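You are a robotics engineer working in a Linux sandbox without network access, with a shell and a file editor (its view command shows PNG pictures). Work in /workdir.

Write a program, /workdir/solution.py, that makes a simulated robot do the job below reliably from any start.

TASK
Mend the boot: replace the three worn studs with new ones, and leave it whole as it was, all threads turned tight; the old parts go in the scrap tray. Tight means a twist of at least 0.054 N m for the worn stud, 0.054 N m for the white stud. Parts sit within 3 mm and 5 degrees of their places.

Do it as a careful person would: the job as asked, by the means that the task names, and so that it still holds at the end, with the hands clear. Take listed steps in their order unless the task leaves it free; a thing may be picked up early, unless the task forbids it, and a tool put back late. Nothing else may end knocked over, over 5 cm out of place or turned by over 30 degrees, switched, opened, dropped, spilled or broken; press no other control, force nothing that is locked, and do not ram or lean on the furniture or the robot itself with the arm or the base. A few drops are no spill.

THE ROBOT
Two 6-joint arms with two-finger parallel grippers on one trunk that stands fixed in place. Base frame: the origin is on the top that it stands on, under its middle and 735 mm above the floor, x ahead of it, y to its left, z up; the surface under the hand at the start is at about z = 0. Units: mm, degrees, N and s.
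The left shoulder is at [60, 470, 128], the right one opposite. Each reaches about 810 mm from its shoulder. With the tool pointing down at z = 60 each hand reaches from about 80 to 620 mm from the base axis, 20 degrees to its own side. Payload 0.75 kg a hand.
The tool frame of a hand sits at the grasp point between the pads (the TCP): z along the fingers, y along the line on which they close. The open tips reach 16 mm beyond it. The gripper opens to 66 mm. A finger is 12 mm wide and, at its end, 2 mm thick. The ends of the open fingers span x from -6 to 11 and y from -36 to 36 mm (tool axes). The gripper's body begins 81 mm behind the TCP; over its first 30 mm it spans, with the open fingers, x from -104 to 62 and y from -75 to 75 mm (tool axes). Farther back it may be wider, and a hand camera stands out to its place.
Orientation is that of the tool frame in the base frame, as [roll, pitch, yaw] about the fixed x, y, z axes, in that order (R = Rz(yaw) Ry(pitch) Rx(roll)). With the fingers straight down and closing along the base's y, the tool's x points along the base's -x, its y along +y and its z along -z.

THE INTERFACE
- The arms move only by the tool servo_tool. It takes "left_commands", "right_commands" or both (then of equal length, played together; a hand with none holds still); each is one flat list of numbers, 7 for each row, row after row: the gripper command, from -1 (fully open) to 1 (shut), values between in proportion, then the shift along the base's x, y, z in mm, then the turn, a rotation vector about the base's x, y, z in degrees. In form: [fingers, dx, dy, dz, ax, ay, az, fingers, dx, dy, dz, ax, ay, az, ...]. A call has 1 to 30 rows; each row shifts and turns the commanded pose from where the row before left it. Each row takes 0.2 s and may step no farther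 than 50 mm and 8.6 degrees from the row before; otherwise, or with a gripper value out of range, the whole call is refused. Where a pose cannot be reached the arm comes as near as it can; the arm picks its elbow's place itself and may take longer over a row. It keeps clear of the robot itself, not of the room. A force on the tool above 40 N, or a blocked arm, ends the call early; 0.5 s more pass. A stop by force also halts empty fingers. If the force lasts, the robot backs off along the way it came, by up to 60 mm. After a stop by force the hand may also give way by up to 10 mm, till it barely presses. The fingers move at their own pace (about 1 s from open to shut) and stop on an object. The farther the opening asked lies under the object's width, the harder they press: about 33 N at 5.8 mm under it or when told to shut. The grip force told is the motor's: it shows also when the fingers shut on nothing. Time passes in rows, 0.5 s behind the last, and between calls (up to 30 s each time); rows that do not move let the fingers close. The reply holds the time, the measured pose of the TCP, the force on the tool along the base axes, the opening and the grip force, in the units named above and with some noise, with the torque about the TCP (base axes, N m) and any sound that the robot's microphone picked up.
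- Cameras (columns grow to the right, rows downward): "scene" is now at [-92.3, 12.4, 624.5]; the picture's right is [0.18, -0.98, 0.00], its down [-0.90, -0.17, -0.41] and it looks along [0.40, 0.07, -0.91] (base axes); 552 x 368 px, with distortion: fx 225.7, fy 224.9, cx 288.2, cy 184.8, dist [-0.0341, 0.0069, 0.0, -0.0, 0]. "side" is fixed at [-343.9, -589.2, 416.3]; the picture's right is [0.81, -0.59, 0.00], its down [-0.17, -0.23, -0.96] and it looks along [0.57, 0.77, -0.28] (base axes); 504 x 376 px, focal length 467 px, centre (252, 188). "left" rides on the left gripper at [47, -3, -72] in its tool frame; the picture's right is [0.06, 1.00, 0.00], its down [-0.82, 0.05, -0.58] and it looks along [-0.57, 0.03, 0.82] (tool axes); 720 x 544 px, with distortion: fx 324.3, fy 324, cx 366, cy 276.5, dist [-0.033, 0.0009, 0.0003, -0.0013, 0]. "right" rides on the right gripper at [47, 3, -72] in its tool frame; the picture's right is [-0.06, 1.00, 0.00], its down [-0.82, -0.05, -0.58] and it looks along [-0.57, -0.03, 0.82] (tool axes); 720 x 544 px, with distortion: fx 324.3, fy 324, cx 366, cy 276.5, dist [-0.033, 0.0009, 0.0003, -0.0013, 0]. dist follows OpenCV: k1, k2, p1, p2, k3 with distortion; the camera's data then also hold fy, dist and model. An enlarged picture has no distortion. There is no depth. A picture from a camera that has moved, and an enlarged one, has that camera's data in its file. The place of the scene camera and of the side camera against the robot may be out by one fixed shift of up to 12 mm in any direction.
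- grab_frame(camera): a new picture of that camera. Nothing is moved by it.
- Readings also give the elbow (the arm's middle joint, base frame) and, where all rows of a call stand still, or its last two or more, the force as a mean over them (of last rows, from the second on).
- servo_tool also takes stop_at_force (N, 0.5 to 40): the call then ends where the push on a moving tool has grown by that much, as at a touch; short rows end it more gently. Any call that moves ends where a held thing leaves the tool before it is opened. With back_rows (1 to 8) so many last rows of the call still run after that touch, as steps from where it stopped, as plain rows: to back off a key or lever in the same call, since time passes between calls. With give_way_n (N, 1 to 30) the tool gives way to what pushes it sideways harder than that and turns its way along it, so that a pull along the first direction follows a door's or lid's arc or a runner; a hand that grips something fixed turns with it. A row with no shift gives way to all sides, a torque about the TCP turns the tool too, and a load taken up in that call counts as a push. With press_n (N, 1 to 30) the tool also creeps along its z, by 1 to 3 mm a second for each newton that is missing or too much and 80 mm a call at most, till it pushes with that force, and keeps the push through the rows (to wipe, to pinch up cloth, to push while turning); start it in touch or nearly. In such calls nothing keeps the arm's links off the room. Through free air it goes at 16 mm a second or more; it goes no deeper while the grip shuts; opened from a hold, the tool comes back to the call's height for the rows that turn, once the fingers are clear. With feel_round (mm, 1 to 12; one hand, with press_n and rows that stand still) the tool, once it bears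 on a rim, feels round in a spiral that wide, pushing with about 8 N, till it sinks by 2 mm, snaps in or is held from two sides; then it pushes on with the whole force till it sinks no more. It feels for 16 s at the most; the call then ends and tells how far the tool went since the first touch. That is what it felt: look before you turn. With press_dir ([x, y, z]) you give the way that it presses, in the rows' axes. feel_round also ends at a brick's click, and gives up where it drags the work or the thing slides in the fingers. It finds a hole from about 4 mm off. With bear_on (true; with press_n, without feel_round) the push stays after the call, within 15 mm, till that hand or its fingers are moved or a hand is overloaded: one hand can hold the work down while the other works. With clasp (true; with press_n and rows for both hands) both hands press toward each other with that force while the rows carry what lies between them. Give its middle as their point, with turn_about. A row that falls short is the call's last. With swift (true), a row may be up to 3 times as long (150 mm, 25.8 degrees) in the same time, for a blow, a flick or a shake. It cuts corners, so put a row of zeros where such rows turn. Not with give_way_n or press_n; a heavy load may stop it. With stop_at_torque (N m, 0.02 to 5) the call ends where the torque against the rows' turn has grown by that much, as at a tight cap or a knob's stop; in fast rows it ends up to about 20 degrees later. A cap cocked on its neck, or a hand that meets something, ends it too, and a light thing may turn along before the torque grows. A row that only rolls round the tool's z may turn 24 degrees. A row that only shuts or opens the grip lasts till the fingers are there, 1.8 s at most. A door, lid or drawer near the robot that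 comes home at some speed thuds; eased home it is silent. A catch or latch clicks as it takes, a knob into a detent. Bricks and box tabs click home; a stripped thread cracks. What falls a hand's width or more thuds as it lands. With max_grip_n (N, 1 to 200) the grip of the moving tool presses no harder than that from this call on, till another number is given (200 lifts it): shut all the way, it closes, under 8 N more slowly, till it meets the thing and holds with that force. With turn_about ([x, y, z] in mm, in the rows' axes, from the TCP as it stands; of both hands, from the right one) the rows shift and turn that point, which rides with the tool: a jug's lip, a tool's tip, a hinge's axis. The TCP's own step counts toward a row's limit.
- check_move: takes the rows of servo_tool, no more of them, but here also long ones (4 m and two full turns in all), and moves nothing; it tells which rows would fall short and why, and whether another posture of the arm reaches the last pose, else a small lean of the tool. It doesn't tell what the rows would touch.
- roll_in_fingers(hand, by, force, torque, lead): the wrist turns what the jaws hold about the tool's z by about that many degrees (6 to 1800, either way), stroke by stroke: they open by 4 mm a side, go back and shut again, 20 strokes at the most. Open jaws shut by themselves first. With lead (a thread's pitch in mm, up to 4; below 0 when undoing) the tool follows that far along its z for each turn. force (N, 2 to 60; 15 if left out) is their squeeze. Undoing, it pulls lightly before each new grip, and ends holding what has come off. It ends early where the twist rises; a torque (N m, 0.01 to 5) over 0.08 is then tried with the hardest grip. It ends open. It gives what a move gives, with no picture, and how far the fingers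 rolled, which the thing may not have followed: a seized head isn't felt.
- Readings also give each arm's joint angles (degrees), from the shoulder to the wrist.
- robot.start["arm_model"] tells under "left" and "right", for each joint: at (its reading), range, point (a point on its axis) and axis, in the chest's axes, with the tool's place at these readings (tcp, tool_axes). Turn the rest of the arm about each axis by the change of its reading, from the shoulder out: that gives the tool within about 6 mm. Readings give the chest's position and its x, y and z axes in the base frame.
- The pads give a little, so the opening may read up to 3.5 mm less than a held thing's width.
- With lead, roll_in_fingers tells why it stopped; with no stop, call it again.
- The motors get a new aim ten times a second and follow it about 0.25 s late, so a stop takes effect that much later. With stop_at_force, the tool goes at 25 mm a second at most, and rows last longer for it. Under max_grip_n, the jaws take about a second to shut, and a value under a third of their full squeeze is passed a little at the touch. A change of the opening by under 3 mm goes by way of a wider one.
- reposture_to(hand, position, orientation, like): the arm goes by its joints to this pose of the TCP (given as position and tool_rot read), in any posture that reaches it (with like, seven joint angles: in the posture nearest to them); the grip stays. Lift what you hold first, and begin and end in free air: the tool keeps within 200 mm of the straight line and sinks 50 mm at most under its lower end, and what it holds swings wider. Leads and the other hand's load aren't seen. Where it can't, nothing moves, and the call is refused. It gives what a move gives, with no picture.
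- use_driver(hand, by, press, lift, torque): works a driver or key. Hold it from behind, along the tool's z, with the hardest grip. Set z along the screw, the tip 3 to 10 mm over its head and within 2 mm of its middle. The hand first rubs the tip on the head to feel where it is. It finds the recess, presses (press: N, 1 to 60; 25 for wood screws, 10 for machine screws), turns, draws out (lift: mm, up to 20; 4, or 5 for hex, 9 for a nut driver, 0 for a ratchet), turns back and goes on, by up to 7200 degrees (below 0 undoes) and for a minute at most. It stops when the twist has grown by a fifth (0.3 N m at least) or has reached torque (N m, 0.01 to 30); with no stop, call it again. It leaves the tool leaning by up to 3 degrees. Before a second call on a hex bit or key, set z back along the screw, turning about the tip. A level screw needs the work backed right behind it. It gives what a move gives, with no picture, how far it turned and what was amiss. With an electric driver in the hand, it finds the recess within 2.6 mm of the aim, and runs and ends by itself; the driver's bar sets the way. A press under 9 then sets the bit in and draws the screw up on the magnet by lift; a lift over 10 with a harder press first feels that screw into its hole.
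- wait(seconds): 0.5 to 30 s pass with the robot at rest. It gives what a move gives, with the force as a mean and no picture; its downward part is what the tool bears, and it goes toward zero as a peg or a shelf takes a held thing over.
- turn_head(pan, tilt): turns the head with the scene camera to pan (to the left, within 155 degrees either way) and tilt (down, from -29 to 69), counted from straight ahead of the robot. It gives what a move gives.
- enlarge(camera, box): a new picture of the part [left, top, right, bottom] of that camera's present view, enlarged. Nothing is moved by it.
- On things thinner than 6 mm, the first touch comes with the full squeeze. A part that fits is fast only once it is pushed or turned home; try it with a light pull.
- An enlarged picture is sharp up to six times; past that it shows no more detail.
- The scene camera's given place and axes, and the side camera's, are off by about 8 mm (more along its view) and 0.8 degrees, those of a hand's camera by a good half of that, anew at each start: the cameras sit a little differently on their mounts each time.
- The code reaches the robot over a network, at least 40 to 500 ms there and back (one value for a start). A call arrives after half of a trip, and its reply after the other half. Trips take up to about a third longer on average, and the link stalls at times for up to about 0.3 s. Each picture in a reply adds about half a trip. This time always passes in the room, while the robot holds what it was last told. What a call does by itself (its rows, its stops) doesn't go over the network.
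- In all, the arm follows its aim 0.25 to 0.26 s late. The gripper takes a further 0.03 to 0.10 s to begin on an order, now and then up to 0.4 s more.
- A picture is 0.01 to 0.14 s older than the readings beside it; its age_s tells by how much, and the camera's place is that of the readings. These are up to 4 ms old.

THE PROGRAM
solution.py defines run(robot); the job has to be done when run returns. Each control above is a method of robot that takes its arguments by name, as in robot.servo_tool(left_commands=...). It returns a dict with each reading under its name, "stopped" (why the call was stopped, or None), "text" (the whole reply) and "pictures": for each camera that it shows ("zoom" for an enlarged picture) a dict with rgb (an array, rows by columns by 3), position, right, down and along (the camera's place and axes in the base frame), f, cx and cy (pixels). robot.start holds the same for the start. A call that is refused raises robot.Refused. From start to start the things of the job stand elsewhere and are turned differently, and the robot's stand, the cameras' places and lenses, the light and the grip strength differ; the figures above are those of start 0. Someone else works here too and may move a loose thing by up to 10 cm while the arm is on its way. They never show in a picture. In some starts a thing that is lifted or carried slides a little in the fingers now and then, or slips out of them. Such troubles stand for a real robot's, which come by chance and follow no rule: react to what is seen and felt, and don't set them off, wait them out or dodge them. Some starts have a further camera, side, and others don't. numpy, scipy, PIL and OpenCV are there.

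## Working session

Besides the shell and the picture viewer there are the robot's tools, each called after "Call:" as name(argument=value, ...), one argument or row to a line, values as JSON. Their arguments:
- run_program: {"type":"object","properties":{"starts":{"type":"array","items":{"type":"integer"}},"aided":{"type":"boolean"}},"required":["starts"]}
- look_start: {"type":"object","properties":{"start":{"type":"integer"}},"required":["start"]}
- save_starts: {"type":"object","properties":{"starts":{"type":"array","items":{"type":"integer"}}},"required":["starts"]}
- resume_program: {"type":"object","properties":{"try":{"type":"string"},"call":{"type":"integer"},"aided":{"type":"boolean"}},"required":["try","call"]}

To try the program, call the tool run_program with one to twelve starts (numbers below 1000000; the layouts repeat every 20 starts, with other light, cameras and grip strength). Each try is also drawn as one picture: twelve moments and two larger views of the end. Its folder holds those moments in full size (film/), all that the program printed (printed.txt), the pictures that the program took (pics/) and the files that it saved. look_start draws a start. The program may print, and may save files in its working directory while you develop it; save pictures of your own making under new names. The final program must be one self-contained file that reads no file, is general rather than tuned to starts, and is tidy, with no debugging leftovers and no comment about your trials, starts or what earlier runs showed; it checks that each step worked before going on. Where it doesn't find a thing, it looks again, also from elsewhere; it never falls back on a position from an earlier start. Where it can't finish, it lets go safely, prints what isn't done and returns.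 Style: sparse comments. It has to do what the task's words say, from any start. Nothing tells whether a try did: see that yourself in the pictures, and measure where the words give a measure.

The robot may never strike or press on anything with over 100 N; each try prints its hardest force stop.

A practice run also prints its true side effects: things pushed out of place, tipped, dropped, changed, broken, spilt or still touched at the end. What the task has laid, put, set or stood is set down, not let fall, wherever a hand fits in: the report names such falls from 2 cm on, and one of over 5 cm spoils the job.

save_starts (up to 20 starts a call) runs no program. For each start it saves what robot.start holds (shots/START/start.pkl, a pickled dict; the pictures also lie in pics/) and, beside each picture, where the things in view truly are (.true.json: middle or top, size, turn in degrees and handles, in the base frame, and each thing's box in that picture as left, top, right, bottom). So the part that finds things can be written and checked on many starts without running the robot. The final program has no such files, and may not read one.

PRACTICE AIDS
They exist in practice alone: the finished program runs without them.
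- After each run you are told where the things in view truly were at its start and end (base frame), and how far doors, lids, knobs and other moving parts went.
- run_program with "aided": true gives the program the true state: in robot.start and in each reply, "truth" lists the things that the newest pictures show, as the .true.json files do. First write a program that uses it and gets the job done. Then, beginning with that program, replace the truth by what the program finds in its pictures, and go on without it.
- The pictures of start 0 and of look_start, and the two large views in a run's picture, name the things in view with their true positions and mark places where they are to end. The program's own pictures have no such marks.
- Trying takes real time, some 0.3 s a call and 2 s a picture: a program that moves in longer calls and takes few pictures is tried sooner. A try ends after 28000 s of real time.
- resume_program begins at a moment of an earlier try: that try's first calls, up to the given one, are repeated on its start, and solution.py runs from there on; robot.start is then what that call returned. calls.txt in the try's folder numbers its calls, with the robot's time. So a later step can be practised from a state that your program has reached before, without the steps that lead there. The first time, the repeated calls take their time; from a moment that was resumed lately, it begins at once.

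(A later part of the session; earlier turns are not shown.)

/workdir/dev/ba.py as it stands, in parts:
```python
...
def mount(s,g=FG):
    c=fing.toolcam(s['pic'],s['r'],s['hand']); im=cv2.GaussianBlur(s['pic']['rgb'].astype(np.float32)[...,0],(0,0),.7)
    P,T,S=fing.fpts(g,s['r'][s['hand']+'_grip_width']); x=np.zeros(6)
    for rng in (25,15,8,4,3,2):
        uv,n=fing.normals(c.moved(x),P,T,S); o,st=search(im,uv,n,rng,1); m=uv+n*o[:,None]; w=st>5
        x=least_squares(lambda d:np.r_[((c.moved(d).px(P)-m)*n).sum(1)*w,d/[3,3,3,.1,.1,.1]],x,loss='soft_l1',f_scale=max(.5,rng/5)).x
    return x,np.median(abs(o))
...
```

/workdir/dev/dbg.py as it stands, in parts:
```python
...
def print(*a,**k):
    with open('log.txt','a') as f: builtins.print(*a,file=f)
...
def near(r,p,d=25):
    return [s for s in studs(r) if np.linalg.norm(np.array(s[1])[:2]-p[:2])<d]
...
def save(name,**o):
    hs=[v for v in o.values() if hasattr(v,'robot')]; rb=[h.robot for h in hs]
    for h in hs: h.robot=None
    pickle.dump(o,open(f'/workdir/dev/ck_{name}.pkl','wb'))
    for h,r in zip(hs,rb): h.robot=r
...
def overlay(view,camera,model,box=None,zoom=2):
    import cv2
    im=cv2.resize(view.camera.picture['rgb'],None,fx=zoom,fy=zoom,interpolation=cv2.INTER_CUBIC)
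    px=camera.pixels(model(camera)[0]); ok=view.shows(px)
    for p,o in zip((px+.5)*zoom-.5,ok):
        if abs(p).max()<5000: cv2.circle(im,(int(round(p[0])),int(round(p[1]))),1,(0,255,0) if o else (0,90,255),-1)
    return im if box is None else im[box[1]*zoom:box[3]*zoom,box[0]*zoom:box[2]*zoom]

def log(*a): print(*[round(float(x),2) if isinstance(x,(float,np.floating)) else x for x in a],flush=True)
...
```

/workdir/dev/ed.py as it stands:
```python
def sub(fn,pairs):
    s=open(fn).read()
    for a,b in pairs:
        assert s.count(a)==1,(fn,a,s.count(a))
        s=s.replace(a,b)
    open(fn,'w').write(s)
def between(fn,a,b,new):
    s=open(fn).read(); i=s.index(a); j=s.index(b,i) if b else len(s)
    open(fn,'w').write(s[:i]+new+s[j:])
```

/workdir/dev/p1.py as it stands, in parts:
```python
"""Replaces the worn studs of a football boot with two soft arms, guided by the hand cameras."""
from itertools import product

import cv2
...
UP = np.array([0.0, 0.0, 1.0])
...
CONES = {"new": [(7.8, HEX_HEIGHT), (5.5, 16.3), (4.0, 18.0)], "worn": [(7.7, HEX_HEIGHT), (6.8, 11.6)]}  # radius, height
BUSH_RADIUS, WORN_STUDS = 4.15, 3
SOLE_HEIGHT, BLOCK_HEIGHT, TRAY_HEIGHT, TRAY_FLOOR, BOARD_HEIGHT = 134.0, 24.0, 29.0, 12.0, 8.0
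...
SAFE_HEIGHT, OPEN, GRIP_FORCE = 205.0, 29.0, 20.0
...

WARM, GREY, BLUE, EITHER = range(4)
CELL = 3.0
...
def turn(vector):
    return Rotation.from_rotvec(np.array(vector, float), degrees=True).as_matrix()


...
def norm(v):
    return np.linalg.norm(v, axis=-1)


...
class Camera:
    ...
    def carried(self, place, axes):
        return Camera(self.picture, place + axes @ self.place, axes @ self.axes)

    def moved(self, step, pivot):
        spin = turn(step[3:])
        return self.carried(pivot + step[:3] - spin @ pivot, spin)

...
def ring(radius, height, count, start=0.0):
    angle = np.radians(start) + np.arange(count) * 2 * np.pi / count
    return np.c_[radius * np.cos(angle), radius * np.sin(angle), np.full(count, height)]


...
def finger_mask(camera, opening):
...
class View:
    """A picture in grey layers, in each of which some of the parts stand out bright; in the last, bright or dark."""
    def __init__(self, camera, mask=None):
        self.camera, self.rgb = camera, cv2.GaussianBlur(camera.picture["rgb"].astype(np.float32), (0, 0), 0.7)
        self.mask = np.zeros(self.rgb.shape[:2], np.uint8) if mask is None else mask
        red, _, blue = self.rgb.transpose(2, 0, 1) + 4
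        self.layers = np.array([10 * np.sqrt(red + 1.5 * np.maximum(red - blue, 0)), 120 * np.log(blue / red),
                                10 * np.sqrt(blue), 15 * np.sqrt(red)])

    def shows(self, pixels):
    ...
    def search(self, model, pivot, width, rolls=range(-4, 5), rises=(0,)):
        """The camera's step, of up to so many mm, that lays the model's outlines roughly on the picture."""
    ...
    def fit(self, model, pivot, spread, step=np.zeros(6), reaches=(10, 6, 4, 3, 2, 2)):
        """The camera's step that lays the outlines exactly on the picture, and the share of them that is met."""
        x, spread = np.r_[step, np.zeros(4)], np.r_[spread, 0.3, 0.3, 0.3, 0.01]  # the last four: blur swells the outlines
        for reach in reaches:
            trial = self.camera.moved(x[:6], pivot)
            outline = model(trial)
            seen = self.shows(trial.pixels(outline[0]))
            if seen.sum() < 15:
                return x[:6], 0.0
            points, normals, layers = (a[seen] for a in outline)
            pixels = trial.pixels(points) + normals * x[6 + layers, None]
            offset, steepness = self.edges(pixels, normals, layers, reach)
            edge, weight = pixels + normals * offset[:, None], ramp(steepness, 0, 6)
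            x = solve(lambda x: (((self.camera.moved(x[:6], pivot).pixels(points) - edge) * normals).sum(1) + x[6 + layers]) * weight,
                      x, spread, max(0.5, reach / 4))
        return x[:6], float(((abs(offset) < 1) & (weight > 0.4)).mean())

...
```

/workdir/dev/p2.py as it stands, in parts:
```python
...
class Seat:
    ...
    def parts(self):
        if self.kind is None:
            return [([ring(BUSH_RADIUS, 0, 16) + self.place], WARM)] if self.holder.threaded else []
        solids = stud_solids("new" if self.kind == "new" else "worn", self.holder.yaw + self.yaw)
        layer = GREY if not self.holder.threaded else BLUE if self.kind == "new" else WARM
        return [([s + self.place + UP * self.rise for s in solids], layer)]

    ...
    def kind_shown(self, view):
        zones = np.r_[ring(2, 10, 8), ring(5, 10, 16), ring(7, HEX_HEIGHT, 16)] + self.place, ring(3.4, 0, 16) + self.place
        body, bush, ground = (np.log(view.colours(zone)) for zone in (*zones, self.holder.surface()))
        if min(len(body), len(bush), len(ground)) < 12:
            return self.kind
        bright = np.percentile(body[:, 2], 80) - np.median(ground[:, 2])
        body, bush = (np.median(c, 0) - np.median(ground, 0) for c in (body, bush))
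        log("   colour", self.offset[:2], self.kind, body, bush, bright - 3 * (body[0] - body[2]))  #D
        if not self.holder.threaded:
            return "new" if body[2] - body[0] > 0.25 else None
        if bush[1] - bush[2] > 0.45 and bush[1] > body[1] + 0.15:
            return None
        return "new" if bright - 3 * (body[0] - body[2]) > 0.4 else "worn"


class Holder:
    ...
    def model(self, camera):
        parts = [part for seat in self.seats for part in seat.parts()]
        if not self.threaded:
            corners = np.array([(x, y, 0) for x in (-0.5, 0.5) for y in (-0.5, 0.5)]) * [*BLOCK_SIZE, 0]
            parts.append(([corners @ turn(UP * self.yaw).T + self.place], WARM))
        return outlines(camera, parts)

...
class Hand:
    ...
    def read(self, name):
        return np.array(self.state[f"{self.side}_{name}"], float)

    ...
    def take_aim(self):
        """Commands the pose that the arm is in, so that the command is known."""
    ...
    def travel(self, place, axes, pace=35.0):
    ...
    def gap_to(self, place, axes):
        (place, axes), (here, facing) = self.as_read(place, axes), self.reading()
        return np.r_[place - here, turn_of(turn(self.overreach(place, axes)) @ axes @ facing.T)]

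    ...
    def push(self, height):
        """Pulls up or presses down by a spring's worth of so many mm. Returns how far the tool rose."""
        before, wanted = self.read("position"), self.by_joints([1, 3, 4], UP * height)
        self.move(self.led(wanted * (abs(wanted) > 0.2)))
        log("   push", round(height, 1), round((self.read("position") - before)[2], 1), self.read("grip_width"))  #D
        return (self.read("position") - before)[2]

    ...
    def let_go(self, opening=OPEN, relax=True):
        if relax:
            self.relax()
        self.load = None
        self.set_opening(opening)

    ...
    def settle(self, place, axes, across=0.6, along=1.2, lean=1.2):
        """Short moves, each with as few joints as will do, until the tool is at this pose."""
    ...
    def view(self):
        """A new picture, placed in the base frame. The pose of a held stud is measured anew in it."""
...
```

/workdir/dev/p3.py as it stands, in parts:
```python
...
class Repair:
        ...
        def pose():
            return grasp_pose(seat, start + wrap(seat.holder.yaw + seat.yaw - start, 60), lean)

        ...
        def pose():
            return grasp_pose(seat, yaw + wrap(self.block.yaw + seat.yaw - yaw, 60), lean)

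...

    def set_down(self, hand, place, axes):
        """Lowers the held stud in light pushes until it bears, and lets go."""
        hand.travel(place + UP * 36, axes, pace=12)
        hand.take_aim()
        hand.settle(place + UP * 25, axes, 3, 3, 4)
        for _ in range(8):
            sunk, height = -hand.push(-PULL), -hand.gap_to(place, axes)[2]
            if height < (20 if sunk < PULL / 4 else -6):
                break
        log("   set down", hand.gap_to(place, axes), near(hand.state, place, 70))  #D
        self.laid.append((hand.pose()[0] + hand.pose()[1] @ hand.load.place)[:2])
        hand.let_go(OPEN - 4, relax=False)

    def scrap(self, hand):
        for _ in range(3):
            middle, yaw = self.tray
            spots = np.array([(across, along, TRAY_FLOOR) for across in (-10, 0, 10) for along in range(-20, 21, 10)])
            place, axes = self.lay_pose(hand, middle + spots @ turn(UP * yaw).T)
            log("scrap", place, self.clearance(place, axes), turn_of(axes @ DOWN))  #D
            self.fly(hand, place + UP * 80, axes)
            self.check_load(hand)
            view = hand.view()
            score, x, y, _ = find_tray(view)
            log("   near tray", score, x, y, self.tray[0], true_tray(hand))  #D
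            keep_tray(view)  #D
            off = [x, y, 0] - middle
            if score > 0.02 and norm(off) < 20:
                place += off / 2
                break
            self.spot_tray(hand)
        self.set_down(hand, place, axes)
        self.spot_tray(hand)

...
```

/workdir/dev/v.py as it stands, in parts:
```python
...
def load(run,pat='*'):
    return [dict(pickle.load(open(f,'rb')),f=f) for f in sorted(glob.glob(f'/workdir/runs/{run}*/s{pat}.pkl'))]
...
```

View /workdir/dev/scratch/blk.png

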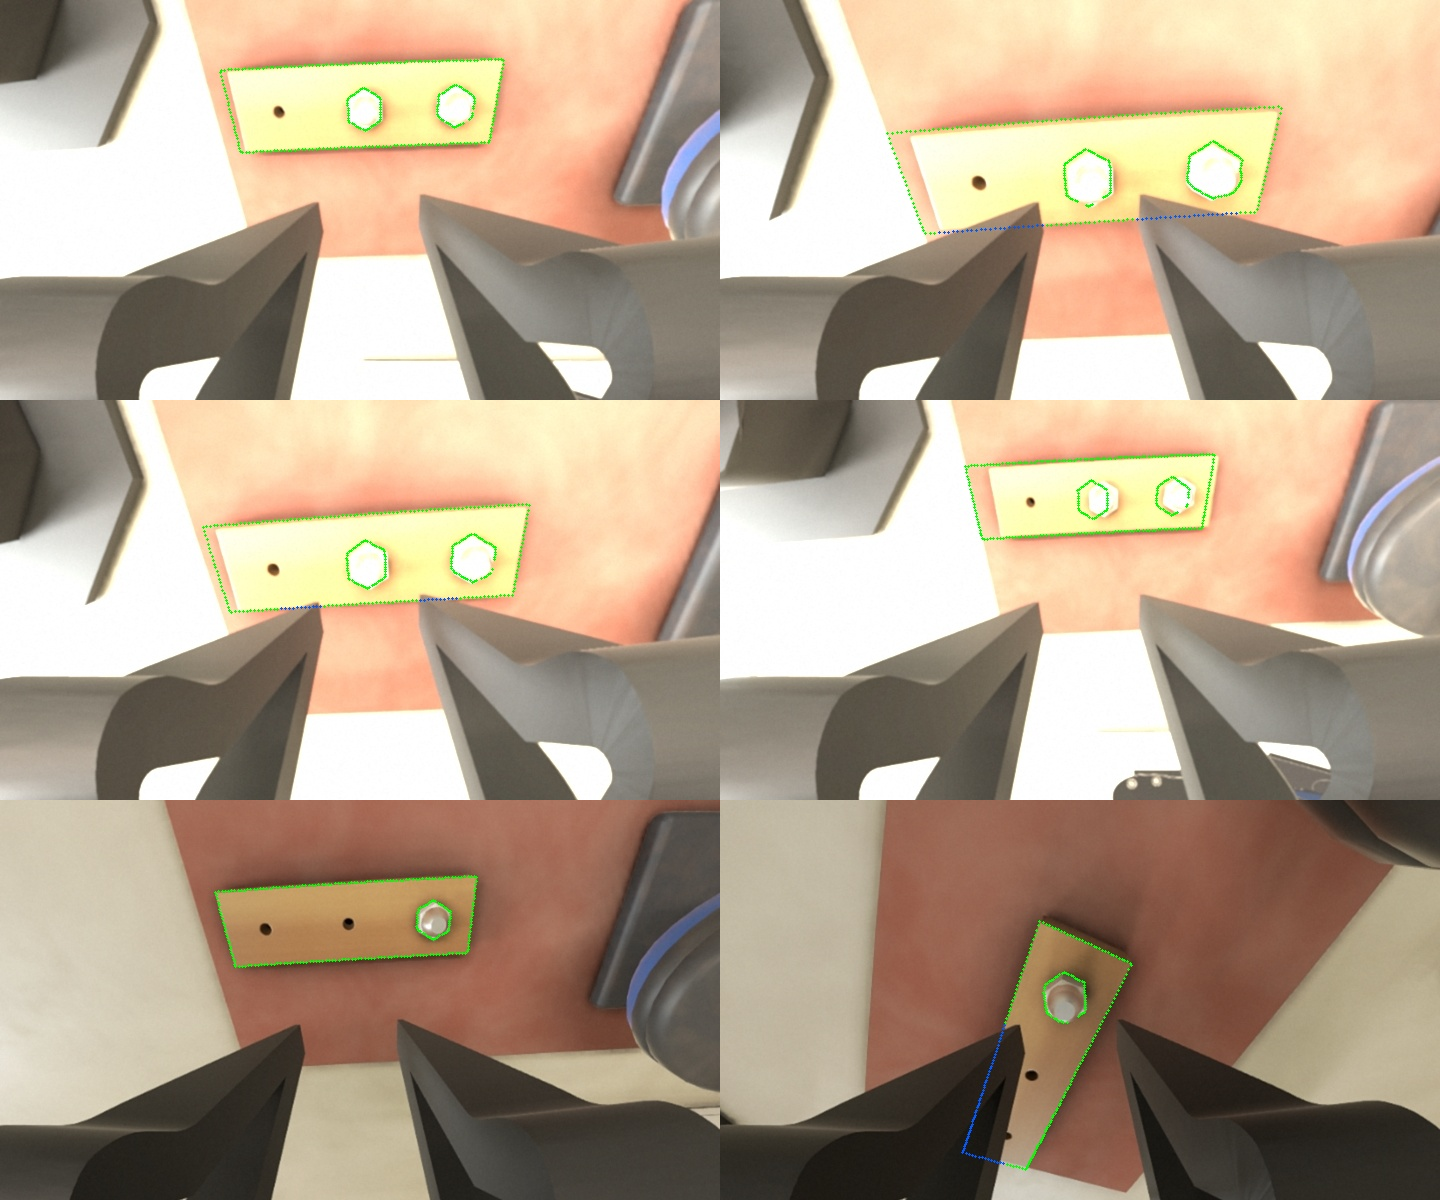

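```bash
cd /workdir/dev; python3 - <<'E'
from ed import *
between('p3.py','    def set_down(self','    def scrap(self','''    def set_down(self, hand, place, axes):
        """Lowers the held stud in light pushes until it is down or bears on something, and lets go."""
        hand.travel(place + UP * 32, axes, pace=12)
        hand.take_aim()
        with suppress(Trouble):
            hand.settle(place + UP * 20, axes, 3, 3, 4)
            for _ in range(6):
                step = min(6, -hand.gap_to(place, axes)[2])
                if step < 2 or hand.push(-step) > -step / 2:
                    break
        log("   set down", hand.gap_to(place, axes), hand.read("wrist_force"), near(hand.state, place, 70))  #D
        self.laid.append((hand.pose()[0] + hand.pose()[1] @ hand.load.place)[:2])
        hand.let_go(OPEN - 4)

''')
sub('p1.py',[('from itertools import product\n','from contextlib import suppress\nfrom itertools import product\n')])
E
cd ..; python3 - <<'E'
import re,glob,numpy as np
np.set_printoptions(precision=2,suppress=True,linewidth=200)
B={'new':[],'None':[]}; S={'new':[],'worn':[],'None':[]}
for f in glob.glob('/workdir/runs/0[34]*/log.txt'):
    r=f.split('/')[-2]
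    if r[:3] in('037','041') or int(r[:3])<35: continue
    for m in re.finditer(r'colour \[(.*?)\] (\w+) \[(.*?)\] \[(.*?)\] (\S+)',open(f).read()):
        o=np.array(m[1].split(),float); body=np.array(m[3].split(),float); bush=np.array(m[4].split(),float)
        if m[2]=='unknown': continue
        if o[0]==0: B[m[2]].append((body[2]-body[0],r[-3:]))
        else: S[m[2]].append((min(bush[1]-bush[2]-.45,bush[1]-body[1]-.15),float(m[5]),r[-3:]))
f=lambda l:' '.join(f'{a:.2f}/{b}' for a,b in l)
print('block new',f(sorted(B['new'])[:14])); print('block none',f(sorted(B['None'])[::-1][:8]))
print('empty margin',f(sorted((a,c) for a,b,c in S['None'])[:12]))
print('stud as empty',f(sorted((a,c) for a,b,c in S['new']+S['worn'])[::-1][:12]))
print('new',f(sorted((b,c) for a,b,c in S['new'])[:12])); print('worn',f(sorted((b,c) for a,b,c in S['worn'])[::-1][:12]))
E
```

```text
block new 0.22/216 0.23/216 0.24/216 0.25/216 0.26/216 0.30/191 0.31/191 0.32/279 0.32/191 0.32/191 0.32/191 0.32/191 0.32/191 0.33/191
block none 0.04/113 0.03/273 0.03/191 0.02/267 0.02/176 0.02/279 0.02/273 0.02/271
empty margin 0.08/191 0.09/191 0.09/191 0.09/138 0.10/113 0.10/191 0.10/216 0.11/191 0.11/191 0.12/140 0.12/133 0.12/153
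stud as empty -0.30/216 -0.31/267 -0.31/249 -0.31/209 -0.31/176 -0.31/138 -0.31/127 -0.31/112 -0.31/160 -0.32/271 -0.32/131 -0.32/329
new 0.60/216 0.64/176 0.64/176 0.66/176 0.67/176 0.67/176 0.68/176 0.68/176 0.68/176 0.69/176 0.69/176 0.70/176
worn 0.25/120 0.17/112 0.16/329 0.16/272 0.16/271 0.16/160 0.15/272 0.13/296 0.13/191 0.13/138 0.12/329 0.12/176
```

Call:
save_starts(
  starts=[400,401,402,403,404,405,406,407,408,409,410,411,412,413,414,415,416,417,191,216],
)

```text
shots/400: start.pkl, pics/000_scene.true.json, pics/000_right.true.json, pics/000_left.true.json, pics/000_side.true.json
shots/401: start.pkl, pics/000_scene.true.json, pics/000_right.true.json, pics/000_left.true.json, pics/000_side.true.json
shots/402: start.pkl, pics/000_scene.true.json, pics/000_right.true.json, pics/000_left.true.json, pics/000_side.true.json
shots/403: start.pkl, pics/000_scene.true.json, pics/000_right.true.json, pics/000_left.true.json, pics/000_side.true.json
shots/404: start.pkl, pics/000_scene.true.json, pics/000_right.true.json, pics/000_left.true.json, pics/000_side.true.json
shots/405: start.pkl, pics/000_scene.true.json, pics/000_right.true.json, pics/000_left.true.json, pics/000_side.true.json
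shots/406: start.pkl, pics/000_scene.true.json, pics/000_right.true.json, pics/000_left.true.json, pics/000_side.true.json
shots/407: start.pkl, pics/000_scene.true.json, pics/000_right.true.json, pics/000_left.true.json, pics/000_side.true.json
shots/408: start.pkl, pics/000_scene.true.json, pics/000_right.true.json, pics/000_left.true.json, pics/000_side.true.json
shots/409: start.pkl, pics/000_scene.true.json, pics/000_right.true.json, pics/000_left.true.json, pics/000_side.true.json
shots/410: start.pkl, pics/000_scene.true.json, pics/000_right.true.json, pics/000_left.true.json, pics/000_side.true.json
shots/411: start.pkl, pics/000_scene.true.json, pics/000_right.true.json, pics/000_left.true.json, pics/000_side.true.json
shots/412: start.pkl, pics/000_scene.true.json, pics/000_right.true.json, pics/000_left.true.json, pics/000_side.true.json
shots/413: start.pkl, pics/000_scene.true.json, pics/000_right.true.json, pics/000_left.true.json, pics/000_side.true.json
shots/414: start.pkl, pics/000_scene.true.json, pics/000_right.true.json, pics/000_left.true.json, pics/000_side.true.json
shots/415: start.pkl, pics/000_scene.true.json, pics/000_right.true.json, pics/000_left.true.json, pics/000_side.true.json
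shots/416: start.pkl, pics/000_scene.true.json, pics/000_right.true.json, pics/000_left.true.json, pics/000_side.true.json
shots/417: start.pkl, pics/000_scene.true.json, pics/000_right.true.json, pics/000_left.true.json, pics/000_side.true.json
shots/191: start.pkl, pics/000_scene.true.json, pics/000_right.true.json, pics/000_left.true.json, pics/000_side.true.json
shots/216: start.pkl, pics/000_scene.true.json, pics/000_right.true.json, pics/000_left.true.json, pics/000_side.true.json
```

```bash
cd /workdir; cat > dev/t_expo.py <<'E'
import glob,re,numpy as np,cv2,sys
rows={}
for f in glob.glob('/workdir/shots/*/pics/000_*.png')+glob.glob('/workdir/runs/*/pics/000_*.png'):
    m=re.search(r'(?:shots/|start)(\d+)/pics/000_(left|right|scene)\.png',f)
    if not m or (int(m[1]),m[2]) in rows: continue
    if '/runs/' in f and int(f.split('/')[3][:3]) not in (29,35,36,37,38,41,43) and int(f.split('/')[3][:3])<44: continue
    im=cv2.imread(f).astype(np.float32); top=im[:200] if m[2]!='scene' else im
    g=top[...,1]; p=np.percentile(top.reshape(-1,3),85,axis=0)
    hp=g-cv2.GaussianBlur(g,(0,0),1.5)
    rows[int(m[1]),m[2]]=(np.median(g),(top.max(2)>=253).mean(),np.log(p[2]/p[0]),np.median(abs(hp))/np.median(g)*100)
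for cam in('left','right','scene'):
    R=[(k[0],*v) for k,v in rows.items() if k[1]==cam]; print(cam,len(R))
    for j,name in enumerate(('median','saturated','warm','noise'),1):
        R.sort(key=lambda r:r[j]); f=lambda l:' '.join(f'{r[j]:.2f}/{r[0]}' for r in l)
        print('  ',name,f(R[:4]) if j in(1,3) else '','| %.2f |'%R[len(R)//2][j],f(R[-6:]))
E
python3 dev/t_expo.py; python3 - <<'E'
from PIL import Image
fs=['shots/191/pics/000_right.png','shots/191/pics/000_left.png','shots/191/pics/000_scene.png','shots/216/pics/000_right.png']
o=Image.new('RGB',(1440,272))
for k,f in enumerate(fs): o.paste(Image.open('/workdir/'+f).resize((360,272)),(k*360,0))
o.save('/workdir/dev/scratch/e.png')
E
```

```text
left 102
   median 66.00/153 73.00/267 79.00/16 79.00/147 | 109.00 | 168.00/101 173.00/171 175.00/112 184.00/413 184.00/126 207.00/131
   saturated  | 0.00 | 0.00/216 0.00/104 0.00/417 0.02/131 0.03/100 0.07/18
   warm 0.07/121 0.11/413 0.11/115 0.11/1 | 0.24 | 0.35/13 0.38/416 0.44/7 0.44/147 0.44/407 0.54/267
   noise  | 0.86 | 1.67/147 1.71/8 1.71/276 1.81/124 2.01/4 2.11/2
right 102
   median 56.00/19 69.00/118 70.00/402 77.00/267 | 106.00 | 173.00/111 179.00/272 182.00/171 184.00/132 222.00/413 255.00/191
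   saturated  | 0.00 | 0.00/9 0.01/156 0.01/124 0.01/413 0.05/138 0.93/191
   warm -0.06/133 -0.06/114 0.00/191 0.08/272 | 0.21 | 0.29/267 0.30/155 0.30/105 0.32/153 0.32/416 0.34/296
   noise  | 0.80 | 1.69/130 1.83/106 1.92/416 2.00/176 2.01/276 2.08/16
scene 102
   median 115.00/108 119.00/11 121.00/2 121.00/160 | 142.00 | 163.00/229 165.00/103 166.00/138 169.00/278 172.00/189 172.00/128
   saturated  | 0.00 | 0.00/189 0.00/16 0.01/414 0.01/209 0.01/402 0.03/406
   warm -0.05/269 0.03/196 0.03/4 0.08/128 | 0.20 | 0.32/412 0.33/6 0.33/123 0.36/176 0.37/296 0.38/416
   noise  | 0.80 | 1.32/125 1.34/120 1.38/191 1.42/11 1.43/147 1.50/249
```

View /workdir/dev/scratch/e.png

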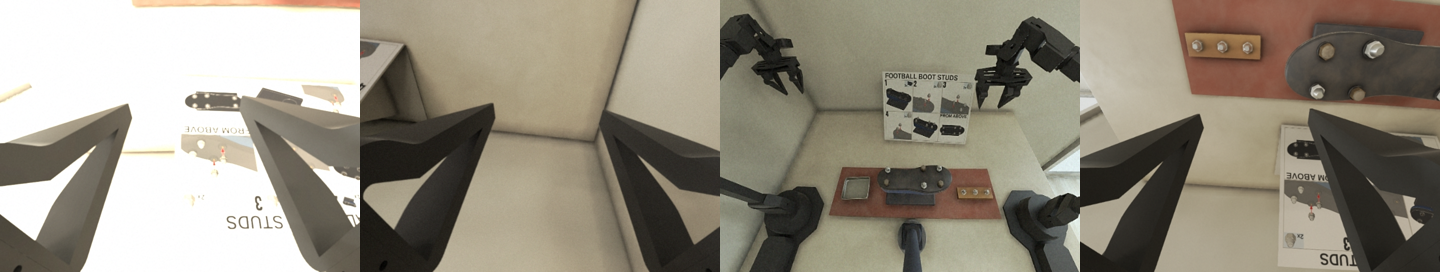

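```bash
cd /workdir/dev; python3 - <<'E'
from ed import *
sub('p1.py',[
('WARM, GREY, BLUE, EITHER = range(4)','WARM, GREY, BLUE, YELLOW, DARK, EITHER = range(6)'),
('BUSH_RADIUS, WORN_STUDS = 4.15, 3','BUSH_RADIUS, HOLE_RADIUS, WORN_STUDS = 4.15, 2.7, 3'),
('''        red, _, blue = self.rgb.transpose(2, 0, 1) + 4
        self.layers = np.array([10 * np.sqrt(red + 1.5 * np.maximum(red - blue, 0)), 120 * np.log(blue / red),
                                10 * np.sqrt(blue), 15 * np.sqrt(red)])
''','''        red, green, blue = self.rgb.transpose(2, 0, 1) + 4
        self.layers = np.array([10 * np.sqrt(red + 1.5 * np.maximum(red - blue, 0)), 120 * np.log(blue / red), 10 * np.sqrt(blue),
                                10 * np.sqrt(green + np.maximum(green - blue, 0)), -10 * np.sqrt(green), 15 * np.sqrt(red)])
'''),
('''        x, spread = np.r_[step, np.zeros(4)], np.r_[spread, 0.3, 0.3, 0.3, 0.01]  # the last four: blur swells the outlines
''','''        x, spread = np.r_[step, np.zeros(6)], np.r_[spread, [0.3] * 5, 0.01]  # the last six: blur swells each layer's outlines
''')])
sub('p2.py',[
('''            return [([ring(BUSH_RADIUS, 0, 16) + self.place], WARM)] if self.holder.threaded else []
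''','''            radius, layer = (BUSH_RADIUS, WARM) if self.holder.threaded else (HOLE_RADIUS, DARK)
            return [([ring(radius, 0, 16) + self.place], layer)]
'''),
('parts.append(([corners @ turn(UP * self.yaw).T + self.place], WARM))','parts.append(([corners @ turn(UP * self.yaw).T + self.place], YELLOW))'),
('body[2] - body[0] > 0.25 else None','body[2] - body[0] > 0.12 else None')])
E
cat > t_blk.py <<'E'
import sys,glob,json,re,pickle; sys.path.insert(0,sys.argv[1]); sys.path.insert(1,'/workdir/dev')
import dbg; dbg.print=lambda *a,**k:None
from p3 import *
from PIL import Image
import builtins
cv2.setNumThreads(1)
gain=float(sys.argv[2]); tiles=[]
for run in sys.argv[3:]:
    d='/workdir/runs/'+run; L=open(d+'/log.txt').read().split('\n')
    rep=pickle.load(open(d+'/ck01.pkl','rb')); hand=rep.hands[1]; blk=rep.block
    pics=[f for f in sorted(glob.glob(d+'/pics/*_right.json'),key=lambda f:int(f.split('/')[-1].split('_')[0]))][1:]
    ev=[(i,l) for i,l in enumerate(L) if l.startswith(('look right','mount right'))]
    assert len(ev)==len(pics),(len(ev),len(pics))
    step=np.array(re.search(r'\[(.*?)\]',[l for i,l in ev if l.startswith('mount')][-1])[1].split(),float)
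    spin=turn(step[3:]); m0=hand.mount[0]-step[:3],spin.T@hand.mount[1]
    out=[]; last=None; n=0
    for (i,l),f in zip(ev,pics):
        if 'stud block' not in l: continue
        n+=1
        if n==1 or n>13: continue
        taken=[np.array(re.search(r'fetch \[(.*?)\]',L[k])[1].split(),float) for k in range(i) if L[k].startswith('fetch') and any(x.startswith('closed') for x in L[k:min(i,k+18)])]
        for s in blk.seats: s.kind=None if any(norm(t-s.offset)<1 for t in taken) else 'new'
        j=json.load(open(f)); j['rgb']=np.clip(np.array(Image.open(f[:-4]+'png').convert('RGB'))*gain,0,255).astype(np.uint8)
        c=Camera(j); R=c.axes@m0[1].T; p=c.place-R@m0[0]
        v=[np.array(x.split(),float) for x in re.findall(r'\[(.*?)\]',l)]
        shift,sp=v[1]-v[0][:3],turn(v[0][3:]).T@turn(v[2])
        cam=Camera(j,*hand.mount); view=View(cam,finger_mask(cam,29)); view.camera=cam.carried(p+shift,sp@R); pivot=p+shift
        high=p[2]>100
        starts=[np.zeros(6),view.search(blk.model,pivot,16)]
        st,met=max((view.fit(blk.model,pivot,[10,10,10,4,4,4] if high else [4,4,3,.7,.7,1.5],s) for s in starts),key=lambda f:f[1])
        out.append(f'{met:.2f}({(shift+st[:3])[2]:.0f})')
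        if n in(6,7,8): tiles.append(dbg.overlay(view,view.camera.moved(st,pivot),blk.model,zoom=1)[:330,100:620])
    builtins.print(run[-3:],' '.join(out),flush=True)
if sys.argv[1].endswith('dev'):
    tiles=tiles[:6]; Image.fromarray(np.vstack([np.hstack(tiles[:3]),np.hstack(tiles[3:6])])).save('/workdir/dev/scratch/blk.png')
E
R="043_start191 043_start216 043_start267 043_start329 043_start135"; (cd scratch; (echo old; timeout 500 python3 ../t_blk.py /workdir/dev/bak3 1 $R) > o.txt 2>&1 & (echo new; timeout 500 python3 ../t_blk.py /workdir/dev 1 $R) > n.txt 2>&1; wait; cat o.txt n.txt)
```

```text
old
191 0.82(-0) 0.81(-0) 0.63(2) 0.69(2) 0.65(-4) 0.36(-7) 0.35(-5) 0.62(-4) 0.30(-1) 0.27(-0) 0.64(-4) 0.35(-7)
216 0.98(0) 0.95(-2) 0.93(-2) 0.75(-2) 0.97(1) 0.74(-3) 0.77(-3) 0.66(-3) 0.95(0) 0.93(-1) 0.89(0) 0.94(-1)
267 0.98(1) 1.00(-1) 0.95(-1) 0.91(-1) 1.00(1) 0.98(1) 0.98(0) 0.94(0) 0.94(1) 0.98(-1) 0.94(-1) 0.93(-0)
329 0.90(0) 0.82(-2) 0.78(-2) 0.65(-2) 0.92(1) 0.90(0) 0.89(0) 0.87(0) 0.95(0) 0.89(-1) 0.88(-1) 0.75(-1)
135 0.97(3) 0.98(1) 0.96(1) 0.85(1) 0.97(3) 0.94(3) 0.80(2) 0.75(2) 0.96(3) 0.96(2) 0.93(2) 0.89(2)
new
191 0.96(1) 0.83(1) 0.79(-0) 0.81(0) 0.82(1) 0.59(0) 0.58(0) 0.84(1) 0.43(-6) 0.54(-0) 0.83(1) 0.52(0)
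216 0.95(0) 0.95(-2) 0.94(-2) 0.87(-2) 0.95(0) 0.75(-4) 0.83(-3) 0.71(-3) 0.91(-0) 0.94(-1) 0.89(-0) 0.95(-1)
267 0.97(1) 1.00(-1) 0.97(-1) 0.96(-1) 0.99(1) 0.97(1) 0.97(0) 0.92(0) 0.90(1) 0.98(-1) 0.92(-1) 0.91(-0)
329 0.91(0) 0.81(-2) 0.81(-2) 0.74(-2) 0.93(0) 0.92(0) 0.90(-0) 0.91(-0) 0.96(-0) 0.88(-1) 0.89(-0) 0.85(-1)
135 0.96(3) 0.91(1) 0.95(1) 0.88(1) 0.95(3) 0.87(3) 0.80(2) 0.80(2) 0.93(3) 0.94(3) 0.91(3) 0.90(2)
```

View /workdir/dev/scratch/blk.png

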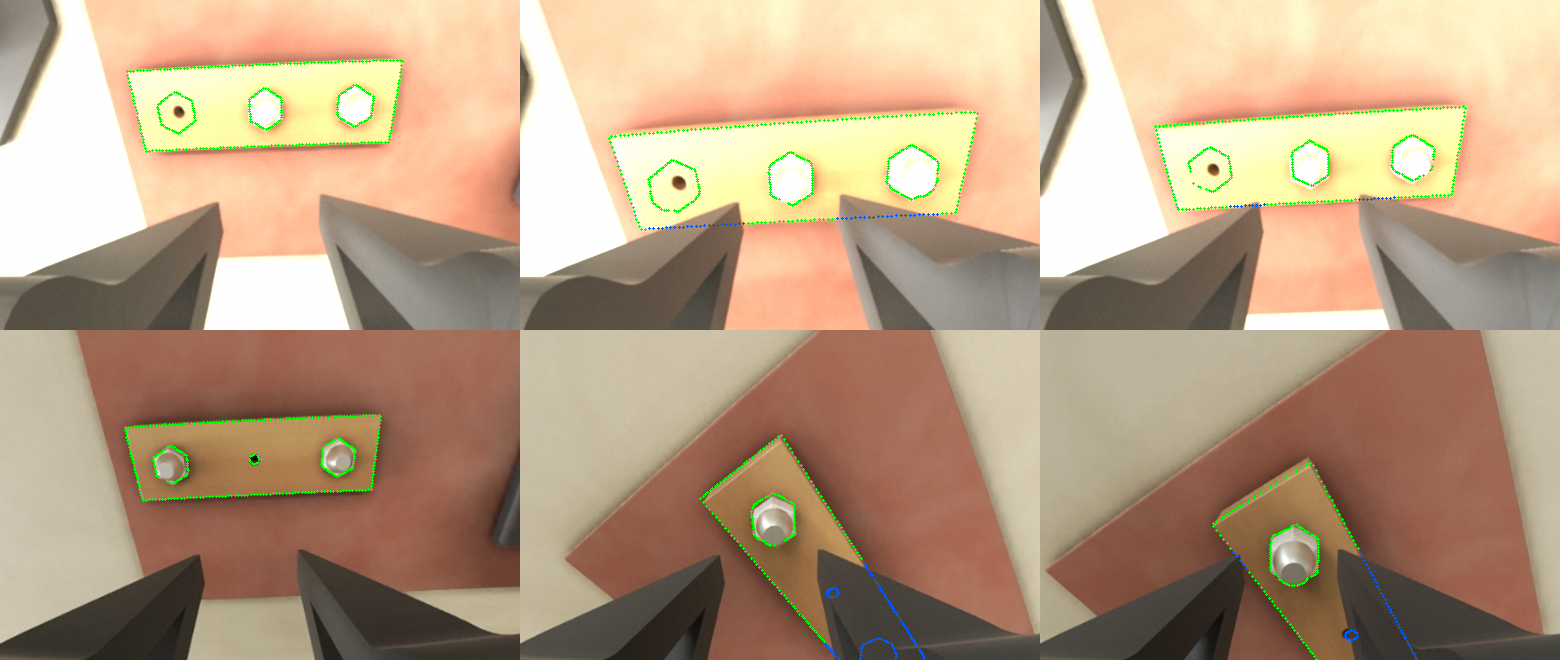

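```bash
cd /workdir; ls; ls dev; wc -l dev/p1.py dev/p2.py dev/p3.py; cat solution.py
```

```text
dev
pics
runs
shots
solution.py
start0
__pycache__
arm.py
ba.py
bak
bak2
bak3
base.py
boot.py
build.py
ck_a.pkl
ck_b.pkl
ck_c.pkl
ck_d.pkl
core.py
core_old.py
data.py
dbg.py
ed.py
fing.pkl
fing.py
k2.py
kin.py
lib.py
p1.py
p2.py
p3.py
poses.pkl
scratch
sol_v1.py
stub.py
stub_moved.py
stub_moved2.py
summ.py
t1.py
t2.py
t3.py
t30.py
t31.py
t32.py
t33.py
t4.py
t5.py
t6.py
t7.py
t_176.py
t_blk.py
t_expo.py
t_ld3.py
t_lean.py
t_load.py
t_load2.py
t_tray2.py
t_tray3.py
t_tray4.py
t_tray5.py
trays.pkl
trays2.pkl
trays3.pkl
v.py
vis.py
  325 dev/p1.py
  377 dev/p2.py
  524 dev/p3.py
 1226 total
import sys; sys.path.insert(0,'/workdir/dev')
from p3 import *
```

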